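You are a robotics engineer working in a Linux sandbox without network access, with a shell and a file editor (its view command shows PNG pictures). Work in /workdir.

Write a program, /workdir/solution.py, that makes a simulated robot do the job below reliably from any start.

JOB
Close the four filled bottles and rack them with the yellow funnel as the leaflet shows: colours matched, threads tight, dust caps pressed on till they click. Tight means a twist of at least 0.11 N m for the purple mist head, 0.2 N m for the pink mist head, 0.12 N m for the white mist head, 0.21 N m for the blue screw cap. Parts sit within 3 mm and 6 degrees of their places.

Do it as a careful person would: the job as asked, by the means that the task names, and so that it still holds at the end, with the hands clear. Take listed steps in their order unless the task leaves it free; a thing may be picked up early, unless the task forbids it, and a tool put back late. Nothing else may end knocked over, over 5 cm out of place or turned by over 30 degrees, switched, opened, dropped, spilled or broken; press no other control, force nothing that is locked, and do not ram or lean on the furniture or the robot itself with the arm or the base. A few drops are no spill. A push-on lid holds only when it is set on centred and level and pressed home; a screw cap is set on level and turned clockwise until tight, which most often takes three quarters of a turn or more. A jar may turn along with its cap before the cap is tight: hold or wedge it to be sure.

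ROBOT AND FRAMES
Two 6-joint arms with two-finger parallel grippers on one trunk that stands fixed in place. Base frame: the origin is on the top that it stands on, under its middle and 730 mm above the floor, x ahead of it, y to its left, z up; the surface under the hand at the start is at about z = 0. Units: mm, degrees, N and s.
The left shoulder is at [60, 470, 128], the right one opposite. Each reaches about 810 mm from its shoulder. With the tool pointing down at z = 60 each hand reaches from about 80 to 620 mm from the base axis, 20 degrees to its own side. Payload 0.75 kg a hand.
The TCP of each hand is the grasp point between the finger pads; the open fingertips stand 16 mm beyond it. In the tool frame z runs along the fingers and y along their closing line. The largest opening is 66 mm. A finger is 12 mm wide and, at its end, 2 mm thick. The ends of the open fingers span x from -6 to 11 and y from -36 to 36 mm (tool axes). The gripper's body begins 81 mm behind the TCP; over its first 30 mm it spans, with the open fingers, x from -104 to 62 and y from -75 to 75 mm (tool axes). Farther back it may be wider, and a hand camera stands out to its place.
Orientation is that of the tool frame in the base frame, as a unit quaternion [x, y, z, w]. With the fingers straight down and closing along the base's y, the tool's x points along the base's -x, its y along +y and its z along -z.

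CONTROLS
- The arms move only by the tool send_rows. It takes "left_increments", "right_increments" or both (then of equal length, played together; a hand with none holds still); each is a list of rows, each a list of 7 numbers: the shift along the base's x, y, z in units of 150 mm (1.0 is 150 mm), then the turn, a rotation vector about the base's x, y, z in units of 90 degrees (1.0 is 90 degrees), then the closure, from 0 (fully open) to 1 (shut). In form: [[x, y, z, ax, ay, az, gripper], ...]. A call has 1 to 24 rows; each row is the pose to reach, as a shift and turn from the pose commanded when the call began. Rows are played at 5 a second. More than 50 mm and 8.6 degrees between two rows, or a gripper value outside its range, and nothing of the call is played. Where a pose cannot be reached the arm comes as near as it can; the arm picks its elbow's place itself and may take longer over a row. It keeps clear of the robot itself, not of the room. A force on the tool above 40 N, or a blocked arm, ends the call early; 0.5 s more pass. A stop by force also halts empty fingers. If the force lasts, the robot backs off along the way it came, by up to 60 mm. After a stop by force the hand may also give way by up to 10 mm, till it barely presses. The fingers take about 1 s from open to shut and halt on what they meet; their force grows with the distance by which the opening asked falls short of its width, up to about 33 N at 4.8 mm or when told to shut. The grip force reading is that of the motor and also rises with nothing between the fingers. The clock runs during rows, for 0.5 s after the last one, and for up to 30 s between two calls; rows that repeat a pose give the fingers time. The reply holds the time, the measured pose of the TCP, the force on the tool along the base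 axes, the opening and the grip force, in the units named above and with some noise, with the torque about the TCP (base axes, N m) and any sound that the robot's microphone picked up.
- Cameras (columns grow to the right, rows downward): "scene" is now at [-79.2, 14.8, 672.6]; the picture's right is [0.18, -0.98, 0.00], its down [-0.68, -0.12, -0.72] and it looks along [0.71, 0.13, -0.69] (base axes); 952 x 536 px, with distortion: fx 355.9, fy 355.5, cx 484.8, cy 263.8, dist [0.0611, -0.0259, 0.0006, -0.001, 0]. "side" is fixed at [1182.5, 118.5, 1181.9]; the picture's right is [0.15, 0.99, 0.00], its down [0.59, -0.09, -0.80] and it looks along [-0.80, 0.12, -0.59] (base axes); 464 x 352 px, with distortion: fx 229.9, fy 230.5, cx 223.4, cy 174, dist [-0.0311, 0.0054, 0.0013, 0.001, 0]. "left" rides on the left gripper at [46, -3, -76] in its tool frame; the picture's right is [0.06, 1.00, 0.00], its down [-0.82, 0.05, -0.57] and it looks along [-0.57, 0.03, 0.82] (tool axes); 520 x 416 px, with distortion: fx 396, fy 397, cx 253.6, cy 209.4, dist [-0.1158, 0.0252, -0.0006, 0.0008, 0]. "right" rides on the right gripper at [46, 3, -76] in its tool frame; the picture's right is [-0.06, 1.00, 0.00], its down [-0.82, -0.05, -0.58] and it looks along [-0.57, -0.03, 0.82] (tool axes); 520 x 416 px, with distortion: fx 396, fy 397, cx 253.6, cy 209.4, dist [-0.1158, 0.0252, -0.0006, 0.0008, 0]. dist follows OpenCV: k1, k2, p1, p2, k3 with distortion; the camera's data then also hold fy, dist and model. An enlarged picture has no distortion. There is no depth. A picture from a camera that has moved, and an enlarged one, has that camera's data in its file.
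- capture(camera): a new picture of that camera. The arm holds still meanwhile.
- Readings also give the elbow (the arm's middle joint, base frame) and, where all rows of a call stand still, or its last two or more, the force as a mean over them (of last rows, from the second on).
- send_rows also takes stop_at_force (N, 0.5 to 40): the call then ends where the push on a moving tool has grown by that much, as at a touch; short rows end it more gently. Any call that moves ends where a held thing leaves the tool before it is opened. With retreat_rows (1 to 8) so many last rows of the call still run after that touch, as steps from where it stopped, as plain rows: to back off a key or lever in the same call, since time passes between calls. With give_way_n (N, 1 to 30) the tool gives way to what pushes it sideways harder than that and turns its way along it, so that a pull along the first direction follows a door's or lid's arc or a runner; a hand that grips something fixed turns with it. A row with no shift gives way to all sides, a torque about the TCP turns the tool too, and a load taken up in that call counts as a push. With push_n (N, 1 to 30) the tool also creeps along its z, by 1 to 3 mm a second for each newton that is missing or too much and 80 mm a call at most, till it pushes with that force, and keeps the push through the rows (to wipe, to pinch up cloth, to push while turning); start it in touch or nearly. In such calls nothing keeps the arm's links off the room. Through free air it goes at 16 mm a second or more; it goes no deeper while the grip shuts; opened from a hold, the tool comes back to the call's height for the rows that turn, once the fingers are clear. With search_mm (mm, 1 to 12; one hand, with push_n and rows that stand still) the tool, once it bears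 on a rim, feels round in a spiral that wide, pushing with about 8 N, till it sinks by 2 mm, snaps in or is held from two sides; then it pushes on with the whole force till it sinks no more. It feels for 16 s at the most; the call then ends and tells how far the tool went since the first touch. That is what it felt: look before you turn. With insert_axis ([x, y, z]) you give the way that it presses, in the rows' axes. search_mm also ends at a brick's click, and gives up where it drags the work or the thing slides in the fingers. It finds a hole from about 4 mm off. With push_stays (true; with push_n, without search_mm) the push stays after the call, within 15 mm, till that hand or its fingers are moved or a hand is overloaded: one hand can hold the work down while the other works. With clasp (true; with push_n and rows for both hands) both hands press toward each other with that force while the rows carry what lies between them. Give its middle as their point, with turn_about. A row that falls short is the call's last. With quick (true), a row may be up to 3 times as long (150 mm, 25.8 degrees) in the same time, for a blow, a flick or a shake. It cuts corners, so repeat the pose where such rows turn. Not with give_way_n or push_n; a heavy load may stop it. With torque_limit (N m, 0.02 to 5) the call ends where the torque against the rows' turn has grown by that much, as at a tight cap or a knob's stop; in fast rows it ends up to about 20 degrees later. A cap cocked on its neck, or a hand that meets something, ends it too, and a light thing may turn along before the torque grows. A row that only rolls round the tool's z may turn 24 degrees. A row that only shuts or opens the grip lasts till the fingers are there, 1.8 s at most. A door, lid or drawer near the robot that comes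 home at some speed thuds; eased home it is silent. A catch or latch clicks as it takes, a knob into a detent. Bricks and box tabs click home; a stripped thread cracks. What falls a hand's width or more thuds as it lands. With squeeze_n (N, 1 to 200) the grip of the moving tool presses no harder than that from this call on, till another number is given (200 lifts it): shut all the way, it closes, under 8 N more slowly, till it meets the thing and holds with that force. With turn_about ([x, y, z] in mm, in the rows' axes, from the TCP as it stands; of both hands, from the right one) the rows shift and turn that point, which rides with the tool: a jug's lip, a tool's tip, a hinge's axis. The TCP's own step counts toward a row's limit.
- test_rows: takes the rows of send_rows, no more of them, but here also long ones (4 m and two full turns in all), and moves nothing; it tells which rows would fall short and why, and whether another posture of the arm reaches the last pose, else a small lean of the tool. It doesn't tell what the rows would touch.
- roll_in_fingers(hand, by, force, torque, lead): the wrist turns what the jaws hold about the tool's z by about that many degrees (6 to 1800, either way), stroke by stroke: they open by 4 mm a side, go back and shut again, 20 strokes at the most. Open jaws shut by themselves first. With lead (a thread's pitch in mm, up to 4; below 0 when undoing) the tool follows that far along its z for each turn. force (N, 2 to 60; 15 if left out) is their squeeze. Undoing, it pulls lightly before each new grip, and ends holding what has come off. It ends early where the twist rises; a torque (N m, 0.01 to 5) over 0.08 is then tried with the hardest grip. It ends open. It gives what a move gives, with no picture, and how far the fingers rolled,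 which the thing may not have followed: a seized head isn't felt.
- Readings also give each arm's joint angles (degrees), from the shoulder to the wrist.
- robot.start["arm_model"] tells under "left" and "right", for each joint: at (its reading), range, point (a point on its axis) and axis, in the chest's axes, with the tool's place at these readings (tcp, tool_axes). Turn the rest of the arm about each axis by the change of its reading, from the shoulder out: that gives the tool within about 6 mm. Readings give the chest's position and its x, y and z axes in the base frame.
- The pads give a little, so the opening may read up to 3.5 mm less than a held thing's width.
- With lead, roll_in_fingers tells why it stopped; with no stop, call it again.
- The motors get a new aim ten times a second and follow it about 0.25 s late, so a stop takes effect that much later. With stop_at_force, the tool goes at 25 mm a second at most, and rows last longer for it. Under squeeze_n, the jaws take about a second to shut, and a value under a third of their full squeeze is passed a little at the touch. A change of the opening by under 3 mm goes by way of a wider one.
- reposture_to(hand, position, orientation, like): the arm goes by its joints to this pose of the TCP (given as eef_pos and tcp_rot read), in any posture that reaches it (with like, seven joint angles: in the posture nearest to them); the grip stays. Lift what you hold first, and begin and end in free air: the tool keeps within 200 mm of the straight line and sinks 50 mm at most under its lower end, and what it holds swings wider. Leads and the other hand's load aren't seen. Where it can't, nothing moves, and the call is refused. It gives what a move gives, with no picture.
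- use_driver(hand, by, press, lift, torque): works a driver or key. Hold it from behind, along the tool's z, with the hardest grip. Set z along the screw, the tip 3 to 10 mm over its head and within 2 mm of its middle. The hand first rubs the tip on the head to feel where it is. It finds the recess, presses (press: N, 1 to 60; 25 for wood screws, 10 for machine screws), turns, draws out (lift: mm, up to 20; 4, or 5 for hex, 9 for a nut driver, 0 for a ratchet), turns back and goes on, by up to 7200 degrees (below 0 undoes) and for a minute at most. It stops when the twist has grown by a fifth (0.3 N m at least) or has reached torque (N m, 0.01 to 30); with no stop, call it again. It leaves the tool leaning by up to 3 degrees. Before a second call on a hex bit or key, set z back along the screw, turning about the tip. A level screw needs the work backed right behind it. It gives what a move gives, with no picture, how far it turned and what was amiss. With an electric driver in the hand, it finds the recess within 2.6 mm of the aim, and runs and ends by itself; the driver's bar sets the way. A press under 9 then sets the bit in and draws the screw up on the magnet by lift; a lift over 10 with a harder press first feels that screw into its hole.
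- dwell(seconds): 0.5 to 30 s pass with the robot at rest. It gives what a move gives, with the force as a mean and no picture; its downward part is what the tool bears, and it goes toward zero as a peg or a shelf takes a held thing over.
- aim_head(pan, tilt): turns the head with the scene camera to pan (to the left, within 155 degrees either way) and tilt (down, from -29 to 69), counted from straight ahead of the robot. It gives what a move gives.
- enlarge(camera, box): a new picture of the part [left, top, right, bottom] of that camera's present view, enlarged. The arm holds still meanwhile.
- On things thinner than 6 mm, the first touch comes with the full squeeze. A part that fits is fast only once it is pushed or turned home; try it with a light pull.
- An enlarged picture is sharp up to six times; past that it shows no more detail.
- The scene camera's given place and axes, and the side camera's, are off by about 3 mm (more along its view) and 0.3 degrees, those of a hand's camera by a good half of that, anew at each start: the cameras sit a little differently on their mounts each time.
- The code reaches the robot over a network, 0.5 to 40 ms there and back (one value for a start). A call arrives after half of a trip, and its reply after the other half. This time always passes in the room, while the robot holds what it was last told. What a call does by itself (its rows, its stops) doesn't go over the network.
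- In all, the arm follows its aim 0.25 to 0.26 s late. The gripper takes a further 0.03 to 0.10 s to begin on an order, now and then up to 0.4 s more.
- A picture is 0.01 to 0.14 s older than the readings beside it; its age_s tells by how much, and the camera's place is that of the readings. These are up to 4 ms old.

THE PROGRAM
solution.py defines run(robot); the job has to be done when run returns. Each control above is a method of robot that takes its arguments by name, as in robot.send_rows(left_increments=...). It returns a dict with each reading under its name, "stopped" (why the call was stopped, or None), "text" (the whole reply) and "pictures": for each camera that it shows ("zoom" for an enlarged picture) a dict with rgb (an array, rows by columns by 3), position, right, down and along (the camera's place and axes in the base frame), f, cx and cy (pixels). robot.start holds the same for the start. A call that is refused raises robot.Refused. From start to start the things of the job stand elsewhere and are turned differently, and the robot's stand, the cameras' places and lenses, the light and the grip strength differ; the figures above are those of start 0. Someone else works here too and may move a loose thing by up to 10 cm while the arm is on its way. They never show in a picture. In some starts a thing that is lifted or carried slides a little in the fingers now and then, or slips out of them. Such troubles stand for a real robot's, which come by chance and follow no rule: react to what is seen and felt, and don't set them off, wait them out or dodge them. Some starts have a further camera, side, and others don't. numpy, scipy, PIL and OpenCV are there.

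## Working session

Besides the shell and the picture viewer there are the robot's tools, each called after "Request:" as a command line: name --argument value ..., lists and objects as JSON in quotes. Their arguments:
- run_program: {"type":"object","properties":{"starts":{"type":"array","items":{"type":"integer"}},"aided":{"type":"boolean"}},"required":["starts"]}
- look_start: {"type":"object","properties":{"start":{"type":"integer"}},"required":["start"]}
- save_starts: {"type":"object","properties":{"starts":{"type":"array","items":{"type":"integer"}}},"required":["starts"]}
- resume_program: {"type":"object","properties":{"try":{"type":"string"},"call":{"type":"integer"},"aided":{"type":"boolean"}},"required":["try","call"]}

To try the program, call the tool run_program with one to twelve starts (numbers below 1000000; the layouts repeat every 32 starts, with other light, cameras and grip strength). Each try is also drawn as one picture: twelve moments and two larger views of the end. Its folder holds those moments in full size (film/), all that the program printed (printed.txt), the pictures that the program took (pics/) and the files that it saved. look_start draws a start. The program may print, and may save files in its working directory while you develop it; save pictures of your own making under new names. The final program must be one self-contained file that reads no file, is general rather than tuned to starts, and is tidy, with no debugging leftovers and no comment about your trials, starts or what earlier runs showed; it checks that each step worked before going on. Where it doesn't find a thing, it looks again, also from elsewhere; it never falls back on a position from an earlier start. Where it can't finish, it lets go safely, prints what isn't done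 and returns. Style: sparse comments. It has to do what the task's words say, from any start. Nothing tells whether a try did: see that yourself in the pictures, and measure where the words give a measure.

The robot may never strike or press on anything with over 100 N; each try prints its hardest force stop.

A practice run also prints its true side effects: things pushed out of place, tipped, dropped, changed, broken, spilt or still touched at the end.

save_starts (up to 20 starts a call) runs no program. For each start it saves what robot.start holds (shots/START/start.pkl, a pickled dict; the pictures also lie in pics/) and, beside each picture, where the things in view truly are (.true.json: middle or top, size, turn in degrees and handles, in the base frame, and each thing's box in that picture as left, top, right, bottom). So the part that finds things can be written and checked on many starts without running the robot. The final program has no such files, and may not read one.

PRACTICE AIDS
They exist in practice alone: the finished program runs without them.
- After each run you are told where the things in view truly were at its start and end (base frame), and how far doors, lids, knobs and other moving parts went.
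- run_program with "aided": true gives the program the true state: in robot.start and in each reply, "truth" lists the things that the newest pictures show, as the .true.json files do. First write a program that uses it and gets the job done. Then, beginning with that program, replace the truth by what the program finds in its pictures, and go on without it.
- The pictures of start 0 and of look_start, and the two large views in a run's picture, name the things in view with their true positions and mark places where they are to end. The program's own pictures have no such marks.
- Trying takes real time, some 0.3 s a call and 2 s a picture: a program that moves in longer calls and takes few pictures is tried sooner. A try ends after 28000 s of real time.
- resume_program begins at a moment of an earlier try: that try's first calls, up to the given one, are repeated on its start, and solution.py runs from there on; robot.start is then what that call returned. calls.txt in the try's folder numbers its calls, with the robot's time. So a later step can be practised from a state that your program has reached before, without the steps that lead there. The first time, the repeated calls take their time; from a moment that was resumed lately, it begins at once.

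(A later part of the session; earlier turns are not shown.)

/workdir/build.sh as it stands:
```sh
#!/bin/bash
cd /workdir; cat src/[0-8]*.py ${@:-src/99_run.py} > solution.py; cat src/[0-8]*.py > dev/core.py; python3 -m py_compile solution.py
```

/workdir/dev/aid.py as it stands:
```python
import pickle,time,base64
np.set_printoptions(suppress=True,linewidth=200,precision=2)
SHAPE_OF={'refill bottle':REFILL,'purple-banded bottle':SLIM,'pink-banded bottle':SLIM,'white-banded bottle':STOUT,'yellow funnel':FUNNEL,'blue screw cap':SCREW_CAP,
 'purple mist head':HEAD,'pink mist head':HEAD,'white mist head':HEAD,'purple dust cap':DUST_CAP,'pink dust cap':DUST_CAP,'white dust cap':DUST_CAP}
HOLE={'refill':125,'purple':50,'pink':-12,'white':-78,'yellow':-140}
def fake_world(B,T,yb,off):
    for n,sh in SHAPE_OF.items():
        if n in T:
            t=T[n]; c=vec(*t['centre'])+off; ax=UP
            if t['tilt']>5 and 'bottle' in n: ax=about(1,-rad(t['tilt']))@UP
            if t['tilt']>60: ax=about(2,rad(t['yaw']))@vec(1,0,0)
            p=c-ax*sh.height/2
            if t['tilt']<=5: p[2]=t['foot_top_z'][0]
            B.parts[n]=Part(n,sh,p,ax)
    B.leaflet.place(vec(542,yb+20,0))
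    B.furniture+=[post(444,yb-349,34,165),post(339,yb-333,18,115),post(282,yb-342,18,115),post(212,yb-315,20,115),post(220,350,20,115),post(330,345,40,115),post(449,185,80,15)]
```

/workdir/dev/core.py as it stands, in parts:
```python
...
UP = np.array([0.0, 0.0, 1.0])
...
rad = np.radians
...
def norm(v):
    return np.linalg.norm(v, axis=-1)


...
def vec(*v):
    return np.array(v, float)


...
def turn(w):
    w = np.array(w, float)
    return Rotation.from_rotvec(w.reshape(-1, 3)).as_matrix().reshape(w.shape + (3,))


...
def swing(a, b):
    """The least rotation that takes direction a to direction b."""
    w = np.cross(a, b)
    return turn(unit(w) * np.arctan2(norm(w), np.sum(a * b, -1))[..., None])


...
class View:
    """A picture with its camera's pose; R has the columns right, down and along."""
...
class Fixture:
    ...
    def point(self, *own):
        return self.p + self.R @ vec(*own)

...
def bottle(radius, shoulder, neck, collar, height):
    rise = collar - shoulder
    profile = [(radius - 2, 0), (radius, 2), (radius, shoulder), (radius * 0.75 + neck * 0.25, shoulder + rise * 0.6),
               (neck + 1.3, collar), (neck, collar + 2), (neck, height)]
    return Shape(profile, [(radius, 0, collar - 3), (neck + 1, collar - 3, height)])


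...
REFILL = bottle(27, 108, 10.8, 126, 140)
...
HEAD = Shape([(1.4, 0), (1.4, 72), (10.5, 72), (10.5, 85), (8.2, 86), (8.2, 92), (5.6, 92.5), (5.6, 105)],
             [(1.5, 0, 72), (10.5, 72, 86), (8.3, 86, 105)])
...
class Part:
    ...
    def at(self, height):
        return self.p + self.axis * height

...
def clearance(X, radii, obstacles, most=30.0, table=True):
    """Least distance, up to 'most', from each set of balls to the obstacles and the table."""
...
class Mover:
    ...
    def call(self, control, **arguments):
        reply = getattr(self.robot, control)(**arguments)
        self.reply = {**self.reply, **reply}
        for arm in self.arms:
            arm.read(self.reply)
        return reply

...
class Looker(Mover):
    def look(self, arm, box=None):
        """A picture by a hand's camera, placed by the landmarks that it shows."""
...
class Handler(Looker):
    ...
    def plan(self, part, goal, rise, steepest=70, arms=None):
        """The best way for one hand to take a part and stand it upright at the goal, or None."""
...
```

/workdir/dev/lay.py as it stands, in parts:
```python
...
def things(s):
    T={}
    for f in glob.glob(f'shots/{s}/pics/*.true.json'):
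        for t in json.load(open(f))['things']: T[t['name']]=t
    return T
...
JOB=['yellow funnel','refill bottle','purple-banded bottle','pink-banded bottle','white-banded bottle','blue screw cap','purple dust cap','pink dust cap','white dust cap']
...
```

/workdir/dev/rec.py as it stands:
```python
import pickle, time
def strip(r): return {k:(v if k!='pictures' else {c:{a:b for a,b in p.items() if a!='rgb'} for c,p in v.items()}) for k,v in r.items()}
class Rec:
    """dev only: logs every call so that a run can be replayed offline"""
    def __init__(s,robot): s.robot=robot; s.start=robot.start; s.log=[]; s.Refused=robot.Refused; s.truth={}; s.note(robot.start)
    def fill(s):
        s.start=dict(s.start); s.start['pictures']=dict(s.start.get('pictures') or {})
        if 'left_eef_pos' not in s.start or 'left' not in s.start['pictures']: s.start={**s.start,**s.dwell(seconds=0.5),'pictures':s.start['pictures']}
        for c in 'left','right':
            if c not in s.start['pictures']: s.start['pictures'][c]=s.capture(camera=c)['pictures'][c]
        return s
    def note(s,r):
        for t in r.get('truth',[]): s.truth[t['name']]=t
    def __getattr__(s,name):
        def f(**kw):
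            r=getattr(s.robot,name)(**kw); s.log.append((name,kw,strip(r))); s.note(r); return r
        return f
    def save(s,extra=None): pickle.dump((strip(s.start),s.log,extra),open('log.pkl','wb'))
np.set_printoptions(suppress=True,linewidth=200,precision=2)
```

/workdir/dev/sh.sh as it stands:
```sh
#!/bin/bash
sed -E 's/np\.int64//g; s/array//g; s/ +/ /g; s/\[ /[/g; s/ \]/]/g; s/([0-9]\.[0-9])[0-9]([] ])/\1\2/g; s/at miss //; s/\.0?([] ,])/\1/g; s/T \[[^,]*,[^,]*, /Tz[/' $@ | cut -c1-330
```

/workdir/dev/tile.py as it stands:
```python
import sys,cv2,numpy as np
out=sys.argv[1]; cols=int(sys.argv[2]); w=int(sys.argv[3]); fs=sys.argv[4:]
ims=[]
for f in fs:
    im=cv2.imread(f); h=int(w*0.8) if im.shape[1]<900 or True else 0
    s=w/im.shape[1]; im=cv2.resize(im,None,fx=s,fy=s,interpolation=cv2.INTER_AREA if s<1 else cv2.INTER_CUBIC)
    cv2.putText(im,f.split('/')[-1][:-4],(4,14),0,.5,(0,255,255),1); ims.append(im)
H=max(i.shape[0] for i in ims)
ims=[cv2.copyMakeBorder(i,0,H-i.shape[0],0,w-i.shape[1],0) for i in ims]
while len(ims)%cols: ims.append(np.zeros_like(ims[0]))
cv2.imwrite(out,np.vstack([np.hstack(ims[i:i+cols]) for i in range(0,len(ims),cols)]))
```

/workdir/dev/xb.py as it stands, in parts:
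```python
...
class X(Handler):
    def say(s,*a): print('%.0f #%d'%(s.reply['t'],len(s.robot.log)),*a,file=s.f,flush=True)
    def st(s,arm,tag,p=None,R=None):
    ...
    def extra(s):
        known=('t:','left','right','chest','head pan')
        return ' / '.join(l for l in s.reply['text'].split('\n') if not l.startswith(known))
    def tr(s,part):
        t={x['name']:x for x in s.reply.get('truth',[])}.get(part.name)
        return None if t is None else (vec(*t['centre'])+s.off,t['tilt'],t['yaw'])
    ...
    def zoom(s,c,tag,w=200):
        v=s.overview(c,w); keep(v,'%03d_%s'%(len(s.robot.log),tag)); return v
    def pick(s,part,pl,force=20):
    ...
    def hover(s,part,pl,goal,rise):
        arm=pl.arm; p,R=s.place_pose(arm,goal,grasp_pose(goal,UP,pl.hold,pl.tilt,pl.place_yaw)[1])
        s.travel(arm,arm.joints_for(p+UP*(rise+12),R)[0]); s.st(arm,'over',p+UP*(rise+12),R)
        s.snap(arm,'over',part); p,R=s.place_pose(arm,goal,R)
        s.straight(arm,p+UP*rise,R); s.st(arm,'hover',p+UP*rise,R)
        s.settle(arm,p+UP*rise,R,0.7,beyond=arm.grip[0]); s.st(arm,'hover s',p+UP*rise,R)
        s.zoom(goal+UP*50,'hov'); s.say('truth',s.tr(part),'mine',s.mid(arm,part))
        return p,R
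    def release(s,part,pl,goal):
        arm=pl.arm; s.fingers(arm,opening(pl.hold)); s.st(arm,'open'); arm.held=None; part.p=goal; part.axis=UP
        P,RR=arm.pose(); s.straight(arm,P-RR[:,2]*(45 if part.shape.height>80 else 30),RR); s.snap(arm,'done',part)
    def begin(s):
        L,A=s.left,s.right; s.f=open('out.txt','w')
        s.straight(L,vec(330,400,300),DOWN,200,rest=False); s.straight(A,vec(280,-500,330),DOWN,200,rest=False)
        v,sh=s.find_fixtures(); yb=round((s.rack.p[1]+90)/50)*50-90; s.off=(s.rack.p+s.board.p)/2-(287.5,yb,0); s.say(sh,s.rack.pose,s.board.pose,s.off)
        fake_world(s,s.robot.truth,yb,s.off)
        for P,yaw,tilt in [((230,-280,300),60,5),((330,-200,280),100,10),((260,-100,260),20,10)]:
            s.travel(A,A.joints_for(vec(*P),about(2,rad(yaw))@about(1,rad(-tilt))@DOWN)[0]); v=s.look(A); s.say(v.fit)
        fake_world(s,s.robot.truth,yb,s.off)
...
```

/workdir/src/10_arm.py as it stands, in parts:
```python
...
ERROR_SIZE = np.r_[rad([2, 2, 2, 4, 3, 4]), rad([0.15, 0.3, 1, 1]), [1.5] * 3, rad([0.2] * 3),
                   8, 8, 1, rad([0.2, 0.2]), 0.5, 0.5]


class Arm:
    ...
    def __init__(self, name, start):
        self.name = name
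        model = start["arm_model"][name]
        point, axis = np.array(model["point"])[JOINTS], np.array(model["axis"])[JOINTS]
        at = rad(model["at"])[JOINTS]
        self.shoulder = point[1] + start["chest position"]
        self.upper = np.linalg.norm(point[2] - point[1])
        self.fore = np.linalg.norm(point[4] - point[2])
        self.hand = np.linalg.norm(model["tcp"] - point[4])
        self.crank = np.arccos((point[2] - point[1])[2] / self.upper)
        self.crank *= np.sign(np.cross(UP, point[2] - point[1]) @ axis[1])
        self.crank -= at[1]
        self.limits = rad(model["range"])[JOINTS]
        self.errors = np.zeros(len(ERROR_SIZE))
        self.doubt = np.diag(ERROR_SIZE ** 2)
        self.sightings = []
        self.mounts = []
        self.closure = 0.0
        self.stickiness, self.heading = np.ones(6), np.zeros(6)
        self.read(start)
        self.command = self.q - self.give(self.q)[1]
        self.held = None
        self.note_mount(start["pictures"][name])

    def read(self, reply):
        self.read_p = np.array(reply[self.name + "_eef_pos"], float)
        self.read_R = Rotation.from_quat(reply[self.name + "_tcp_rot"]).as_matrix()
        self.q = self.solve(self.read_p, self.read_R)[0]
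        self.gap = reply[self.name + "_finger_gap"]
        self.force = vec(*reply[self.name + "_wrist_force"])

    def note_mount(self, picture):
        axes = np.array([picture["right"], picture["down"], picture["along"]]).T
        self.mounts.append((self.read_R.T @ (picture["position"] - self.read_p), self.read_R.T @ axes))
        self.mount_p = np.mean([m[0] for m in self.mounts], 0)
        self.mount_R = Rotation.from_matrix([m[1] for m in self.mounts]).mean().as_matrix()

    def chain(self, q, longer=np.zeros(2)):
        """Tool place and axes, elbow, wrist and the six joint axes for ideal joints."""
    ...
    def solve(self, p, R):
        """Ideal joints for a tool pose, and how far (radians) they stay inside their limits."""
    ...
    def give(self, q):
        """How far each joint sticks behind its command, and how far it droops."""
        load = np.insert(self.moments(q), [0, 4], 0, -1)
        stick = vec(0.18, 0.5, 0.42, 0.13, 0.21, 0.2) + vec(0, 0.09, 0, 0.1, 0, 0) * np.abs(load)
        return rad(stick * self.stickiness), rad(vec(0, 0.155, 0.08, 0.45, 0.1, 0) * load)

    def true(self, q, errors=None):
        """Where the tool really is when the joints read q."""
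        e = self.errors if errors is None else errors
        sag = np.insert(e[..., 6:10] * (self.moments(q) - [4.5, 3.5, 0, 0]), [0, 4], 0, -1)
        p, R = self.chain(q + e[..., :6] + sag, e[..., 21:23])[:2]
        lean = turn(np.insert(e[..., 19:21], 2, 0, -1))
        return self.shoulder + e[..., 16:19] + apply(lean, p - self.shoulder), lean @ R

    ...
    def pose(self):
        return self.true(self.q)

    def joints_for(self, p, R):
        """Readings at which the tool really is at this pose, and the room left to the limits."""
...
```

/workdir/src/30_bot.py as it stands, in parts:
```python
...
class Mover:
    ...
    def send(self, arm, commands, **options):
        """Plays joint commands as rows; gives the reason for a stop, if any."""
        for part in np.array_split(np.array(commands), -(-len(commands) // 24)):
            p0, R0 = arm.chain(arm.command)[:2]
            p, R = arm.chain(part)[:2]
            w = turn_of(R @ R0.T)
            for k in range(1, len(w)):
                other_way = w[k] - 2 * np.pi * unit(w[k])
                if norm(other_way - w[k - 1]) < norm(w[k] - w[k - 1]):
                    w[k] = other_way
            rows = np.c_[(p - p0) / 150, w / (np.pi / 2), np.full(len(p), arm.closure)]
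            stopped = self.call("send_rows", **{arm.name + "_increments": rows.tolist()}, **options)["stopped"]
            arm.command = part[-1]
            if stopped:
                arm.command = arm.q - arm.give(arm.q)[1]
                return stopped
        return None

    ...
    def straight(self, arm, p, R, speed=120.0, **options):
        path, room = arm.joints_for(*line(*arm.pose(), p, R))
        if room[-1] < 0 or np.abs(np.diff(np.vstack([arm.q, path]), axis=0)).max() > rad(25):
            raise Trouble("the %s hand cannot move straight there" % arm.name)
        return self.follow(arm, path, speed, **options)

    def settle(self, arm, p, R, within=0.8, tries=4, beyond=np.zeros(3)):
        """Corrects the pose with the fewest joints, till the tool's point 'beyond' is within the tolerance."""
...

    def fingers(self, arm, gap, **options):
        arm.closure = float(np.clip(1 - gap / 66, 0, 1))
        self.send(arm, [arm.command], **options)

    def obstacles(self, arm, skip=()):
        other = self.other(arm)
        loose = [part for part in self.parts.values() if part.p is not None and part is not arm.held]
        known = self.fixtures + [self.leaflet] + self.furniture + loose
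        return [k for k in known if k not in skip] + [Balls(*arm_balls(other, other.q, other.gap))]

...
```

```bash
cd /workdir && python3 - <<'E'
s=open('src/10_arm.py').read()
s=s.replace('''                   8, 8, 1, rad([0.2, 0.2]), 0.5, 0.5]
''','''                   8, 8, 1, rad([0.2, 0.2]), 0.5, 0.5]
STIFFNESS = vec(4, 5.8, 4.2, 2.5, 3, 0.25) / rad(1)
''')
s=s.replace('''        self.read(start)
        self.command = self.q - self.give(self.q)[1]
''','''        self.read(start)
        self.sense_command()
''')
s=s.replace('''        self.force = vec(*reply[self.name + "_wrist_force"])
''','''        self.force = vec(*reply[self.name + "_wrist_force"])
        self.torque = vec(*reply[self.name + "_torque"])

    def sense_command(self):
        """Reckons what the motors are aiming at from how hard they work."""
        self.command = self.q - self.give(self.q)[1] - self.strain(self.q, self.force, self.torque)
''')
s=s.replace('''    def true(self, q, errors=None):''','''    def strain(self, q, force, torque=np.zeros(3)):
        """How far the commands must lie beyond the joints for the tool to push like this."""
        p, _, elbow, wrist, axes = self.chain(q)
        pivots = np.stack(np.broadcast_arrays(self.shoulder, self.shoulder, elbow, wrist, wrist, wrist), -2)
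        return np.sum(axes * (np.cross(p[..., None, :] - pivots, force) / 1000 + torque), -1) / STIFFNESS

    def true(self, q, errors=None):''')
open('src/10_arm.py','w').write(s)
s=open('src/30_bot.py').read()
s=s.replace('''                arm.command = arm.q - arm.give(arm.q)[1]
                return stopped''','''                arm.sense_command()
                return stopped''')
s=s.replace('''    def fingers(self, arm, gap, **options):''','''    def bear(self, arm, push, q=None, rows=2):
        """Has the tool push with this force (none: relax) where it is, or at the readings q."""
        arm.sense_command()
        q = arm.q if q is None else q
        aim = q - arm.give(q)[1] + arm.strain(q, push)
        ramp = arm.command + (aim - arm.command) * np.linspace(0, 1, rows + 1)[1:, None]
        return self.send(arm, list(ramp) + [aim])

    def roll(self, arm, to, step=22.0, sink=0.0, **options):
        """Turns the last joint to an angle (degrees) while the tool sinks along its axis."""
        p, R = arm.chain(arm.q)[:2]
        change = arm.solve(p + R[:, 2] * sink, R)[0] - arm.q
        change[5] = rad(to) - arm.command[5]
        k = np.linspace(0, 1, int(abs(change[5]) / rad(step)) + 2)[1:, None]
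        return self.send(arm, arm.command + change * k, **options)

    def fingers(self, arm, gap, **options):''')
open('src/30_bot.py','w').write(s)
E
cat > dev/x7.py <<'E'
class Abort(Exception): pass
def lower(s,arm,p,R,heights,tag='low'):
    for h in heights:
        s.straight(arm,p+UP*h,R,50); s.st(arm,'%s %.0f'%(tag,h),p+UP*h,R)
        if arm.force[2]>6: break
    return (arm.pose()[0]-p)[2]
def screw(s,arm,part,bottle,hold,need):
    def tt():
        s.look(arm); a,b=s.tr(part),s.tr(bottle)
        if a and b: s.say('   truth',a[0],a[1],b[0],b[1],'yaw',b[2],'rel',(a[2]-b[2])%360,'w%.0f'%(time.time()-T0))
    def level(): R=arm.pose()[1]; return swing(R[:,2],-UP)@R
    P=arm.pose()[0]; P[:2]=bottle.p[:2]; tt(); lean=3; side=s.rack.R[:,1]*(-1 if bottle.shape is REFILL else 1); pivot=bottle.at(8); tight=False
    for stroke in range(4):
        s.bear(arm,np.zeros(3)); s.st(arm,'relax',P,level()); P[2]=arm.pose()[0][2]
        s.fingers(arm,hold.width+13); s.roll(arm,-165); s.st(arm,'back',P,level())
        s.settle(arm,P,level(),1.2); s.st(arm,'back s',P,level())
        s.fingers(arm,0,squeeze_n=200 if need>.15 else 25); s.st(arm,'shut',P,level())
        if arm.gap<hold.width-4: raise Abort
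        s.bear(arm,-UP*17); s.st(arm,'pushed',P,level())
        to=165 if stroke==0 else 45 if stroke==1 else -165
        if to>-165:
            st=s.roll(arm,to,22,(to+165)/120,torque_limit=need+.04); s.st(arm,'stroke',P,level()); tt()
            if st: break
        while arm.q[5]<rad(135):
            T=turn(np.cross(UP,side)*rad(lean)); P[2]=arm.pose()[0][2]
            s.bear(arm,-UP*15,arm.joints_for(pivot+T@(P-pivot),T@level())[0]); s.st(arm,'wedge %.1f'%lean,P,level())
            st=s.roll(arm,np.degrees(arm.q[5])+30,6,.25,torque_limit=need+.04); s.st(arm,'tighten',P,level()); s.say('   Tz',arm.torque[2]); tt()
            if st: tight=True; break
            if abs(arm.torque[2])>.09: lean=min(lean+1.5,8)
        if tight: break
    P[2]=arm.pose()[0][2]; s.bear(arm,np.zeros(3),arm.joints_for(P,level())[0]); s.st(arm,'upright',P,level()); s.settle(arm,P,level(),1.2); s.st(arm,'upright',P,level()); tt()
def run(robot):
    global T0; T0=time.time()
    robot=Rec(robot).fill(); B=X(robot); A=B.right
    def upd(part):
        t=robot.truth[part.name]; part.p=vec(*t['centre'])+B.off-UP*part.shape.height/2; part.axis=UP
    def stage(part):
        spots=[B.board.point(x,y,8) for x in (-45,-20) for y in range(-180,100,40)]
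        spots=[c for c in spots if clearance(c[None]+UP*20,0,B.obstacles(A,[part,B.board]),60,False)>45]
        for c in sorted(spots,key=lambda c:norm(c-vec(330,-120,0)))[:5]:
            pl=B.plan(part,c,20)
            if pl: break
        B.pick(part,pl,12); p,R=B.hover(part,pl,c,6); lower(B,pl.arm,p,R,(1,-2)); B.release(part,pl,c); upd(part)
    try:
        B.begin()
        for n,b,need in (('pink mist head','pink-banded bottle',.2),('purple mist head','purple-banded bottle',.11),('blue screw cap','refill bottle',.21)):
            if n[0]=='b':
              for c in ('purple',):
                part=B.parts[c+' dust cap']; head=B.parts[c+' mist head']; upd(head); goal=head.at(85.5)
                B.parts.pop(head.name); pl=B.plan(part,goal,35,20,[A]); B.parts[head.name]=head
                B.pick(part,pl,25); p,R=B.hover(part,pl,goal,24)
                lower(B,A,p,R,(14,8,4,1,-2))
                for f in (8,14,20,26,32):
                    B.bear(A,-UP*f); B.st(A,'cap %d'%f,p,R); B.look(A); B.say('   truth',B.tr(part),B.tr(head))
                    if 'click' in B.extra(): break
                B.bear(A,np.zeros(3)); B.zoom(goal,'cap',100); B.release(part,pl,goal); B.zoom(goal,'cap',100)
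            part=B.parts[n]; bottle=B.parts[b]; upd(bottle); head=part.shape is HEAD; goal=bottle.at(bottle.shape.height-(72 if head else 0)-7.5)
            def pln():
                B.parts.pop(b); pl=B.plan(part,goal,92 if head else 25,0,[A]); B.parts[b]=bottle; return pl
            pl=pln()
            if pl is None: stage(part); pl=pln()
            B.pick(part,pl,20); p,R=B.hover(part,pl,goal,84 if head else 12)
            if head: B.straight(A,p+UP*20,R,60); B.straight(A,p+UP*11,R,60); B.settle(A,p+UP*11,R)
            h=lower(B,A,p,R,(5,1,-2,-5,-8)); B.say('seat',h); A.held=None; part.p=goal
            if h>3: raise Abort
            screw(B,A,part,bottle,pl.hold,need); B.release(part,pl,goal-UP*4.5); B.say('   truth',B.tr(part),B.tr(bottle)); B.zoom(bottle.at(80),'on',120)
    except Exception as e:
        import traceback; traceback.print_exc(file=B.f)
    B.f.close(); robot.save()
E
sed -i 's/def say(s,\*a): print/def say(s,*a): print/' dev/xb.py
./build.sh dev/rec.py dev/aid.py dev/xb.py dev/x7.py
```

```text
(no output)
```

Request:
resume_program --try "016_start20" --call 145 --aided true

```text
start 20: the program ran to its end; ended at 251 s after 35 calls; force stops 0; side effects: rf pink head is still touched; picture: runs/019_start20/film.png
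truly, at the start (base frame, mm): yellow funnel middle [498.0, -164.0, 30.0], turned -30.0 degrees; purple-banded bottle middle [507.0, -278.0, 46.0], turned 173.0 degrees; pink-banded bottle middle [287.0, 187.0, 46.0], turned 107.0 degrees; white-banded bottle middle [407.0, -75.0, 55.0], turned -111.0 degrees; refill bottle middle [517.0, -45.0, 70.0], turned 13.0 degrees; purple mist head middle [405.0, -195.0, 74.0], turned -90.0 degrees; purple dust cap middle [319.0, -116.0, 19.0], turned 73.0 degrees; pink mist head middle [405.0, -250.0, 74.0], turned -90.0 degrees; pink dust cap middle [509.0, -323.0, 11.0], turned 87.0 degrees; white mist head middle [405.0, -140.0, 74.0], turned -90.0 degrees; white dust cap middle [291.0, 44.0, 19.0], turned -27.0 degrees; blue screw cap middle [161.0, 109.0, 8.0], turned 44.0 degrees; green spray button middle [330.0, 370.0, 109.0], slid to -0.0 (shut 0.0, open 5.0); green spray head middle [330.0, 370.0, 77.0], turned -120.0 degrees; lab beaker middle [480.0, 520.0, 48.0], turned -160.0 degrees; green-topped spray bottle middle [330.0, 370.0, 47.0], turned -120.0 degrees
truly, at the end (base frame, mm): yellow funnel middle [215.0, -279.0, 40.0], turned 20.0 degrees; purple-banded bottle middle [215.0, -90.0, 54.0], turned -137.0 degrees; pink-banded bottle middle [215.0, -151.0, 54.0], turned 145.0 degrees; white-banded bottle middle [214.0, -218.0, 55.0], turned -90.0 degrees; refill bottle middle [215.0, -14.0, 78.0], turned 72.0 degrees; purple mist head middle [405.0, -195.0, 74.0], turned -90.0 degrees; purple dust cap middle [319.0, -116.0, 19.0], turned 73.0 degrees; pink mist head middle [216.0, -150.0, 81.0], turned -60.0 degrees; white mist head middle [405.0, -140.0, 74.0], turned -90.0 degrees; white dust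 cap middle [291.0, 44.0, 19.0], turned -27.0 degrees; blue screw cap middle [161.0, 109.0, 8.0], turned 44.0 degrees; bottle rack middle [210.0, -140.0, 16.0], turned -90.0 degrees; sprayer board middle [365.0, -140.0, 47.0], turned -90.0 degrees; green spray button middle [330.0, 370.0, 109.0], slid to -0.0 (shut 0.0, open 5.0); blue spray button middle [220.0, 350.0, 107.0], slid to -0.0 (shut 0.0, open 5.0); green spray head middle [330.0, 370.0, 77.0], turned -120.0 degrees
truly, parts that move: green spray button slides from 0 (shut) to 5 (open) mm: -0 at the start, -0 to -0 on the way, -0 at the end; white spray button slides from 0 (shut) to 5 (open) mm: -0 at the start, -0 to -0 on the way, -0 at the end; dip tube of the white head turns from -32 (shut) to 32 (open) degrees: -0.1 at the start, -0.1 to -0.1 on the way, -0.1 at the end; blue spray button slides from 0 (shut) to 5 (open) mm: -0 at the start, -0 to -0 on the way, -0 at the end; flip lid of the solution bottle turns from 0 (shut) to 150 (open) degrees: -0 at the start, -0 to -0 on the way, -0 at the end; pink spray button slides from 0 (shut) to 5 (open) mm: -0 at the start, -0 to -0 on the way, -0 at the end; purple spray button slides from 0 (shut) to 5 (open) mm: -0 at the start, -0 to -0 on the way, -0 at the end
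```

```bash
cd /workdir; dev/sh.sh runs/019_start20/out.txt | grep -vE ' (pre|25|25s|3|0s|grip|over|hover|look) ' | sed 's/stopped in row.*/STOP/' | cut -c1-150 | head -150
```

```text
212 #8 [np.float64(0.8526785714285714), np.float64(0.9183006535947712)] [207.2 -141.9 -0] [361.6 -142.4 -0] [-3 -2.1 0]
218 #10 ((313), (333))
220 #12 ((195), (214))
224 #14 ((133), (137))
224 #14 PICK pink mist head right Hold(low=74.5, width=21, depth=7, cost=0) [0 90 120]
237 #23 shut [-0.1 0.2 0.1] [0 -0 0.1] F [1.7, 1.5, 0] Tz[0] gap 19.4 17.8 
239 #24 lifted [-0.1 -0.3 -1.7] [-0 0.1 -0] F [1.5, 0.3, 0.7] Tz[0] gap 19.4 18.7 
244 #31 truth (([212.95, -155.17, 157]), 0, -60.0) mine [212 -154.4 157.3]
250 #34 low 5 [-0.2 0.5 2.4] [0.4 -0 -0.1] F [0.1, -0.9, 3.8] Tz[0] gap 19.4 18.2 
251 #35 low 1 [0.4 2.2 6.3] [0.9 -0.3 -0] F [0, 1.1, 14.5] Tz[0] gap 19.4 18.1 
251 #35 seat 7.318081994846779
Traceback (most recent call last):
 File "solution.py", line 1082, in run
 if h>3: raise Abort
 ^^^^^^^^^^^
<run_path>.Abort
```

```bash
cd /workdir && tail -n 2 runs/019_start20/calls.txt; cat > dev/x8.py <<'E'
def run(robot):
    robot=Rec(robot).fill(); B=X(robot); A=B.right; B.f=open('out.txt','w'); B.off=np.zeros(3); A.closure=1.0
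    names=('pink mist head','pink-banded bottle')
    def tt(tag):
        r=B.call('capture',camera='right'); t={x['name']:x for x in r['truth']}; B.st(A,tag); B.say([(t[n]['centre'],t[n]['tilt']) for n in names if n in t])
    try:
        tt('start'); B.call('enlarge',camera='right',box=[170,150,350,294])
        B.call('aim_head',pan=-25,tilt=60); B.call('dwell',seconds=.5)
        B.scene=View(B.call('capture',camera='scene')['pictures']['scene']); B.zoom(vec(215,-151,100),'a',60)
        B.bear(A,-UP*2); tt('eased')
        B.call('send_rows',right_increments=[[0,0,0,0,0,0,1]]*2,push_n=8,search_mm=4,insert_axis=[0,0,-1]); B.st(A,'search'); tt('searched'); B.zoom(vec(215,-151,100),'b',60)
        B.bear(A,-UP*0); tt('relaxed')
    except Exception as e:
        import traceback; traceback.print_exc(file=B.f)
    B.f.close(); robot.save()
E
./build.sh dev/rec.py dev/aid.py dev/xb.py dev/x8.py
```

```text
179 249.7 s send_rows
180 251.0 s send_rows
```

Request:
resume_program --try "019_start20" --call 180 --aided true

```text
start 20: the program ran to its end; ended at 274 s after 16 calls; force stops 0; side effects: rf pink head is still touched; picture: runs/020_start20/film.png
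truly, at the start (base frame, mm): yellow funnel middle [498.0, -164.0, 30.0], turned -30.0 degrees; purple-banded bottle middle [507.0, -278.0, 46.0], turned 173.0 degrees; pink-banded bottle middle [287.0, 187.0, 46.0], turned 107.0 degrees; white-banded bottle middle [407.0, -75.0, 55.0], turned -111.0 degrees; refill bottle middle [517.0, -45.0, 70.0], turned 13.0 degrees; purple mist head middle [405.0, -195.0, 74.0], turned -90.0 degrees; purple dust cap middle [319.0, -116.0, 19.0], turned 73.0 degrees; pink mist head middle [405.0, -250.0, 74.0], turned -90.0 degrees; pink dust cap middle [509.0, -323.0, 11.0], turned 87.0 degrees; white mist head middle [405.0, -140.0, 74.0], turned -90.0 degrees; white dust cap middle [291.0, 44.0, 19.0], turned -27.0 degrees; blue screw cap middle [161.0, 109.0, 8.0], turned 44.0 degrees; green spray button middle [330.0, 370.0, 109.0], slid to -0.0 (shut 0.0, open 5.0); green spray head middle [330.0, 370.0, 77.0], turned -120.0 degrees; lab beaker middle [480.0, 520.0, 48.0], turned -160.0 degrees; green-topped spray bottle middle [330.0, 370.0, 47.0], turned -120.0 degrees
truly, at the end (base frame, mm): yellow funnel middle [215.0, -279.0, 40.0], turned 20.0 degrees; purple-banded bottle middle [215.0, -90.0, 54.0], turned -137.0 degrees; pink-banded bottle middle [217.0, -151.0, 55.0], turned 150.0 degrees; white-banded bottle middle [214.0, -218.0, 55.0], turned -90.0 degrees; refill bottle middle [215.0, -14.0, 78.0], turned 72.0 degrees; purple mist head middle [405.0, -195.0, 74.0], turned -90.0 degrees; purple dust cap middle [319.0, -116.0, 19.0], turned 73.0 degrees; pink mist head middle [224.0, -148.0, 82.0], turned -60.0 degrees; white mist head middle [405.0, -140.0, 74.0], turned -90.0 degrees; white dust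 cap middle [291.0, 44.0, 19.0], turned -27.0 degrees; blue screw cap middle [161.0, 109.0, 8.0], turned 44.0 degrees; bottle rack middle [211.0, -140.0, 16.0], turned -90.0 degrees; sprayer board middle [365.0, -140.0, 47.0], turned -90.0 degrees; green spray button middle [330.0, 370.0, 109.0], slid to -0.0 (shut 0.0, open 5.0); blue spray button middle [220.0, 350.0, 107.0], slid to -0.0 (shut 0.0, open 5.0); green spray head middle [330.0, 370.0, 77.0], turned -120.0 degrees
truly, parts that move: green spray button slides from 0 (shut) to 5 (open) mm: -0 at the start, -0 to -0 on the way, -0 at the end; white spray button slides from 0 (shut) to 5 (open) mm: -0 at the start, -0 to -0 on the way, -0 at the end; dip tube of the white head turns from -32 (shut) to 32 (open) degrees: -0.1 at the start, -0.1 to -0.1 on the way, -0.1 at the end; blue spray button slides from 0 (shut) to 5 (open) mm: -0 at the start, -0 to -0 on the way, -0 at the end; flip lid of the solution bottle turns from 0 (shut) to 150 (open) degrees: -0 at the start, -0 to -0 on the way, -0 at the end
```

```bash
cd /workdir; dev/sh.sh runs/020_start20/out.txt; ls runs/020_start20/pics | grep png
```

```text
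252 #4 start at [209.7 -149.6 120.6] F [1.1, 2.5, 14.4] Tz[0] gap 19.1 18.5 taken
252 #4 [([217, -150, 81], 1), ([215, -151, 54], 1)]
255 #11 eased at [209.7 -149.3 121.1] F [-1.8, -3.2, 5.7] Tz[0] gap 19.1 18.2 taken
255 #11 [([217, -149, 81], 1), ([215, -151, 54], 1)]
273 #12 search at [215 -149.3 121.2] F [2.1, 6.4, 15.5] Tz[-0] gap 19.1 18.7 the right tool went since the first touch: [4.3, -1.4, -0.3]
273 #13 searched at [215 -149.3 121.2] F [2.1, 6.4, 15.5] Tz[-0] gap 19.1 18.7 taken
273 #13 [([222, -150, 81], 1), ([216, -152, 55], 3)]
274 #16 relaxed at [216.2 -148.4 121.8] F [-1.9, -1.3, -1.2] Tz[-0] gap 19.1 18.6 taken
274 #16 [([224, -148, 82], 2), ([217, -151, 55], 4)]
215_left.png
216_right.png
217_right.png
218_zoom.png
221_scene.png
222_zoom.png
224_right.png
227_right.png
228_zoom.png
230_right.png
```

```bash
cd /workdir && cd runs/020_start20/pics && ../../../py dev/tile.py /tmp/a.jpg 2 700 $PWD/217_right.png $PWD/218_zoom.png $PWD/222_zoom.png $PWD/228_zoom.png
```

```text
(no output)
```

View /tmp/a.jpg

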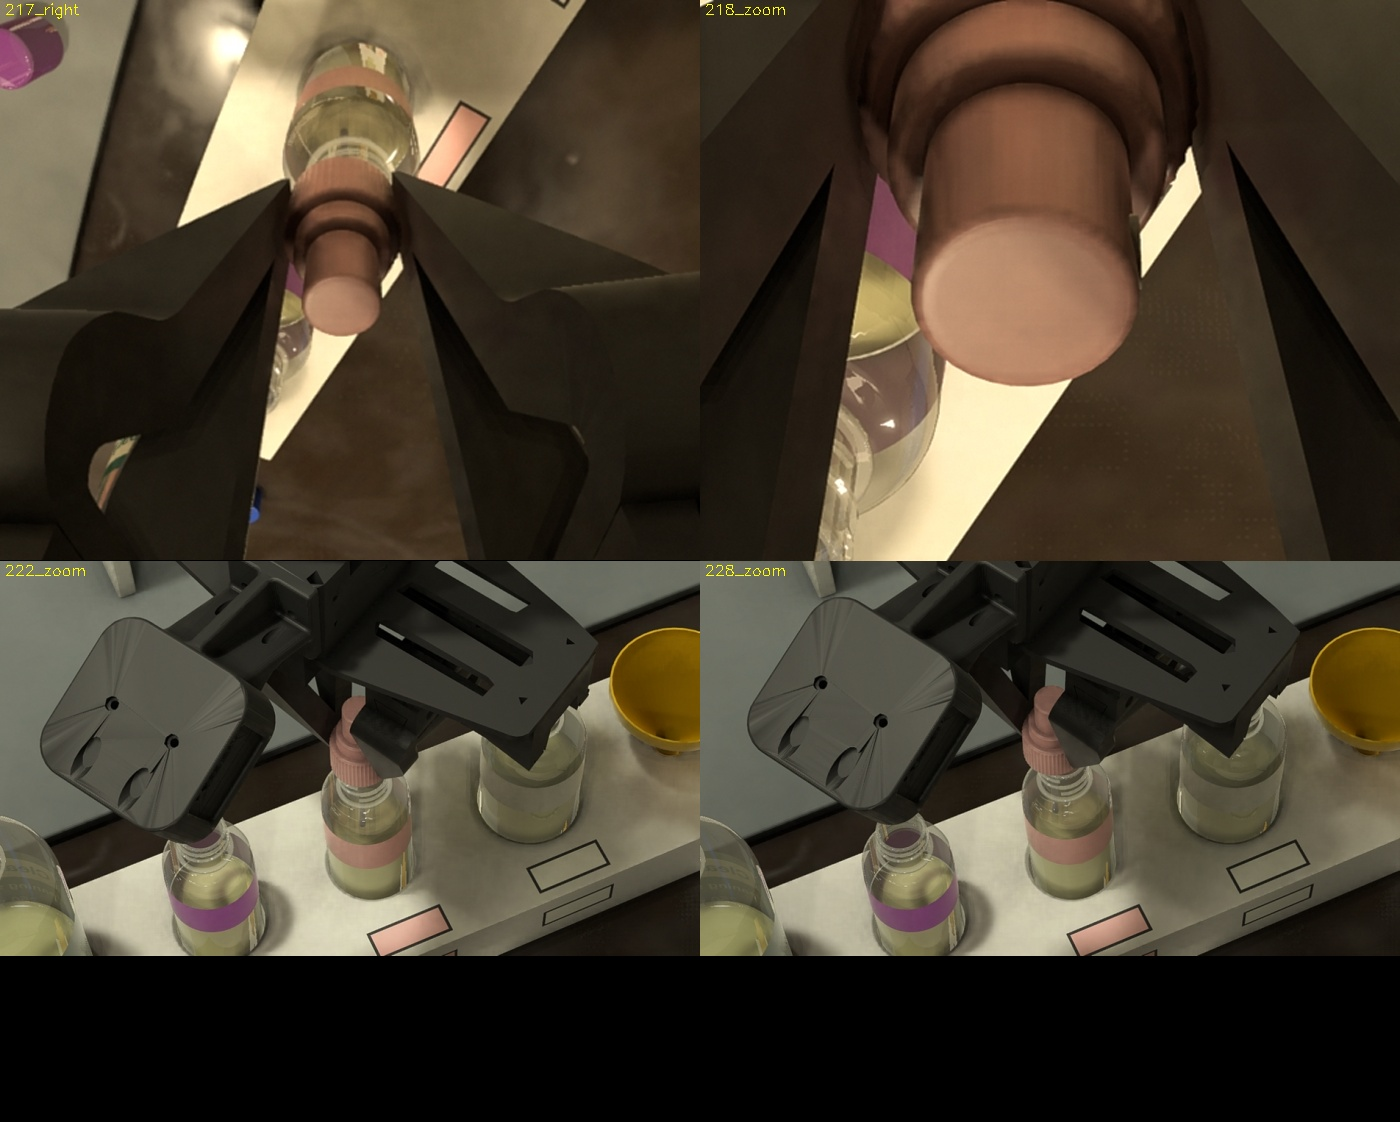

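```bash
cd /workdir
ls runs/009_start29/*.pkl; cp runs/018_start20/pics/181_scene.png /tmp/s.png; ./py dev/tile.py /tmp/a.jpg 1 1300 runs/018_start20/pics/181_scene.png runs/016_start29/pics/0*_zoom.png 2>/dev/null; ls runs/016_start29/pics | grep png | head -5; f=$(ls runs/016_start29/pics/*_zoom.png | head -1); ./py dev/tile.py /tmp/a.jpg 1 1300 runs/018_start20/pics/181_scene.png $f
```

```text
runs/009_start29/g0.pkl
runs/009_start29/g1.pkl
runs/009_start29/g2.pkl
runs/009_start29/g3.pkl
runs/009_start29/g4.pkl
runs/009_start29/g5.pkl
runs/009_start29/g6.pkl
runs/009_start29/h0.pkl
runs/009_start29/h1.pkl
runs/009_start29/h2.pkl
runs/009_start29/h3.pkl
runs/009_start29/leaf.pkl
runs/009_start29/log.pkl
runs/009_start29/scene0.pkl
runs/009_start29/z0.pkl
runs/009_start29/z1.pkl
runs/009_start29/z2.pkl
runs/009_start29/z3.pkl
runs/009_start29/z4.pkl
runs/009_start29/z5.pkl
runs/009_start29/z6.pkl
000_left.png
000_right.png
000_scene.png
000_side.png
005_scene.png
```

View /tmp/a.jpg

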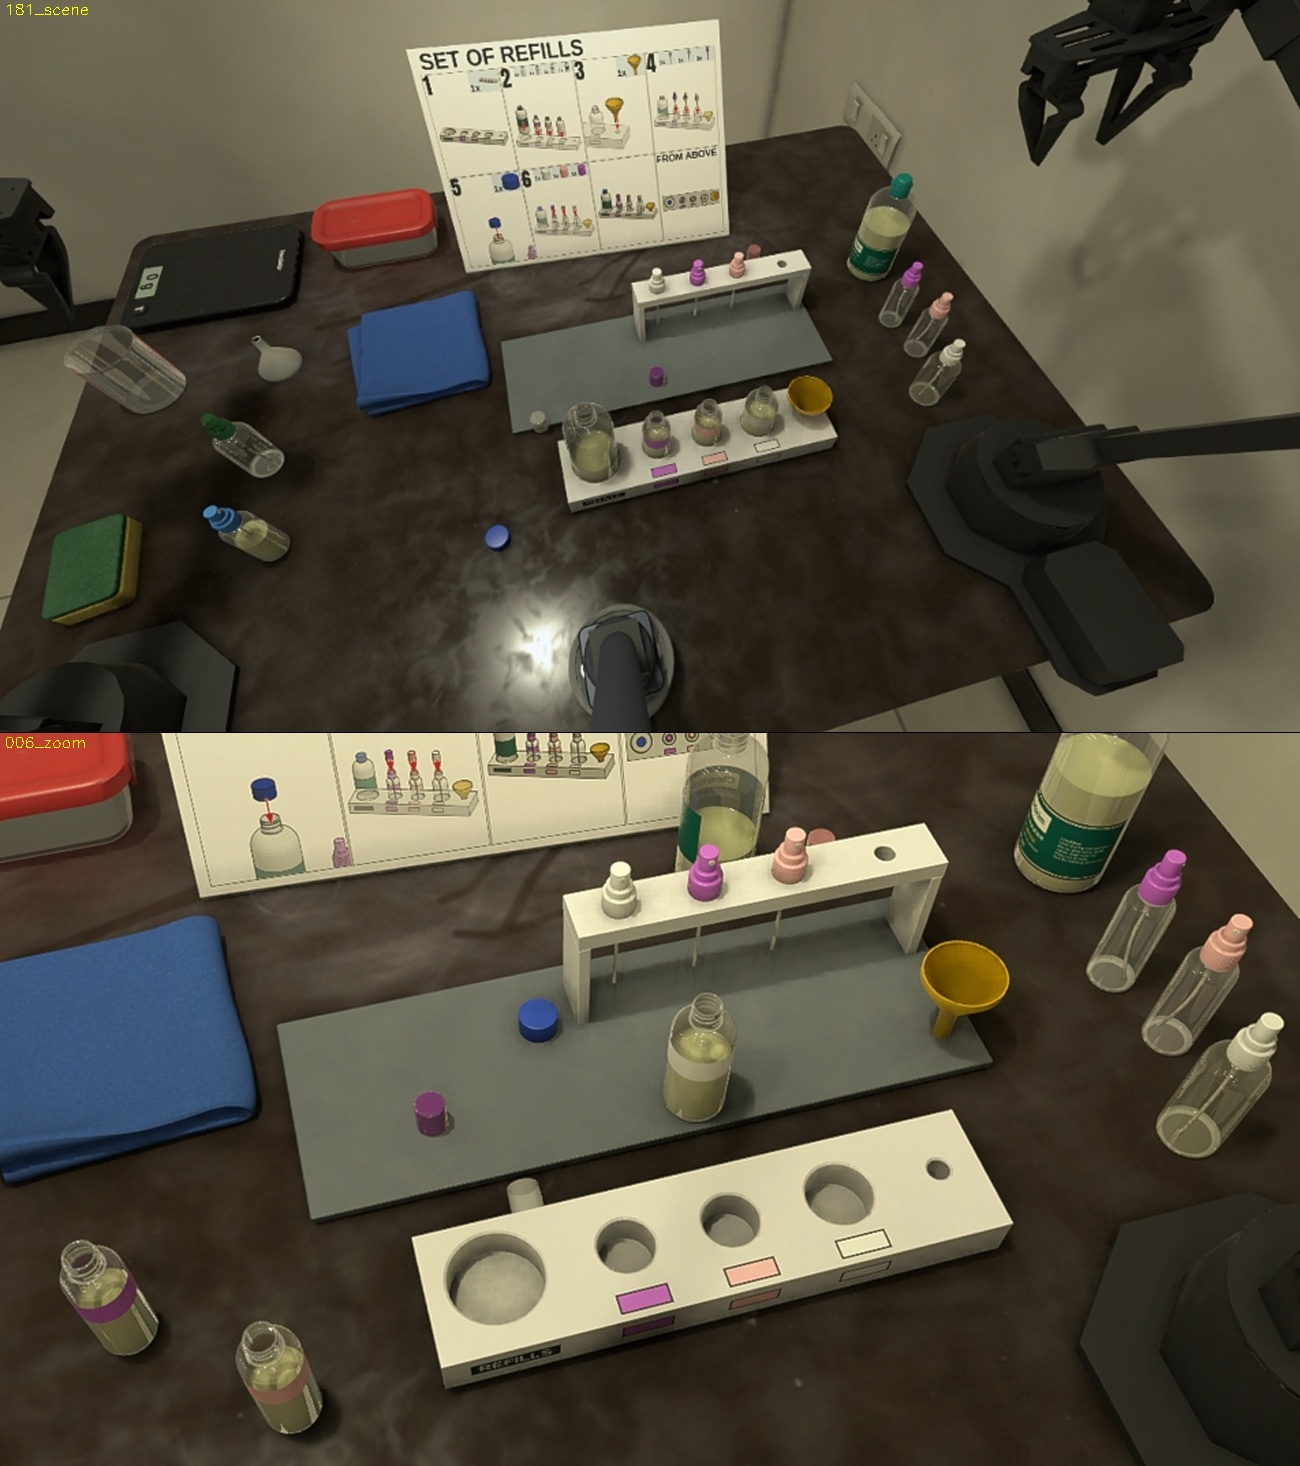

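```bash
cd /workdir && ./py -c "
from lay import *
for s in range(32):
    T=things(s); o=[]
    for k in JOB+['purple mist head','pink mist head','white mist head']:
        t=T.get(k)
        if t is None: o.append('NO '+k); continue
        c=t['centre']; d=np.hypot(c[0]-60,c[1]+470)
        if t['tilt']>4 or (c[2]>75) or ('head' in k and (c[0]!=405 or c[2]!=74)): o.append('%s %s t%d'%(k[:9],[int(v) for v in c],t['tilt']))
        elif d>700: o.append('far %s %d'%(k[:9],d))
    print(s,[int(T[k+' mist head']['centre'][1]) for k in ('white','purple','pink') if k+' mist head' in T],*o,sep='; ')
print(T['pink dust cap'])
"
```

```text
0; [-90, -145, -200]; far refill bo 706; far purple-ba 700
1; [-140, -195, -250]; purple du [274, -108, 10] t90
2; [-149, -204, -259]; refill bo [409, -16, 78] t0; purple mi [392, -204, 74] t0; pink mist [393, -259, 74] t0; white mis [391, -149, 74] t0
3; [-90, -145, -200]; refill bo [391, 60, 78] t0
4; [-140, -195, -250]; refill bo [437, 54, 78] t0; pink-band [260, -29, 46] t33
5; [-140, -195, -250]; refill bo [334, -170, 78] t0; blue scre [436, -359, 13] t30; NO pink dust cap
6; [-190, -245, -300]; pink dust [270, -405, 10] t90
7; [-140, -195, -250]; refill bo [334, -104, 78] t0; purple-ba [260, -184, 45] t34; NO pink dust cap
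8; [-140, -195, -250]; pink dust [273, -254, 10] t89
9; [-140, -195, -250]; refill bo [401, 32, 78] t0; pink-band [260, -1, 46] t32
10; [-140, -195, -250]; white dus [267, -151, 10] t89
11; [-140, -195, -250]; yellow fu [405, -315, 98] t0; pink-band [261, -53, 44] t39
12; [-90, -145, -200]; refill bo [403, -5, 78] t0; far purple-ba 747; purple du [333, -337, 10] t89; NO pink dust cap
13; [-140, -195, -250]
14; [-90, -145, -200]; refill bo [330, -169, 78] t0; blue scre [271, -27, 13] t90; NO pink dust cap; white dus [280, 150, 10] t90
15; [-140, -195, -250]; refill bo [389, -5, 78] t0
16; [-190, -245, -300]; refill bo [337, -15, 78] t0; NO purple dust cap; NO pink dust cap
17; [-90, -145, -200]; NO pink dust cap
18; [-140, -195, -250]; blue scre [281, -70, 12] t25; NO purple dust cap; NO pink dust cap; NO white dust cap
19; [-140, -195, -250]; NO pink dust cap; white dus [409, -384, 10] t90
20; [-140, -195, -250]
21; [-140, -195, -250]; refill bo [401, -6, 78] t0
22; [-140, -195, -250]; refill bo [338, -94, 78] t0; blue scre [317, -372, 12] t21; NO purple dust cap
23; [-140, -195, -250]; refill bo [431, 38, 78] t0; blue scre [448, -153, 13] t27
24; [-140, -195, -250]; refill bo [368, 48, 78] t0; NO purple dust cap; NO pink dust cap; NO white dust cap
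25; [-140, -195, -250]; NO white dust cap
26; [-190, -245, -300]; blue scre [280, -359, 12] t23
27; [-140, -195, -250]; refill bo [373, 58, 78] t0; purple-ba [260, -156, 44] t39; NO purple dust cap
28; [-140, -195, -250]; refill bo [416, 32, 78] t0
29; [-190, -245, -300]; NO white dust cap
30; [-140, -195, -250]; refill bo [367, 7, 78] t0; NO purple dust cap; NO white dust cap
31; [-140, -195, -250]; refill bo [411, -53, 78] t0; white-ban [262, -4, 48] t34; white dus [388, -373, 10] t89
{'name': 'pink dust cap', 'centre': [425.0, -408.0, 11.0], 'size': [19.0, 19.0, 22.0], 'yaw': -130.0, 'tilt': 0, 'foot_top_z': [0.0, 23.0]}
```

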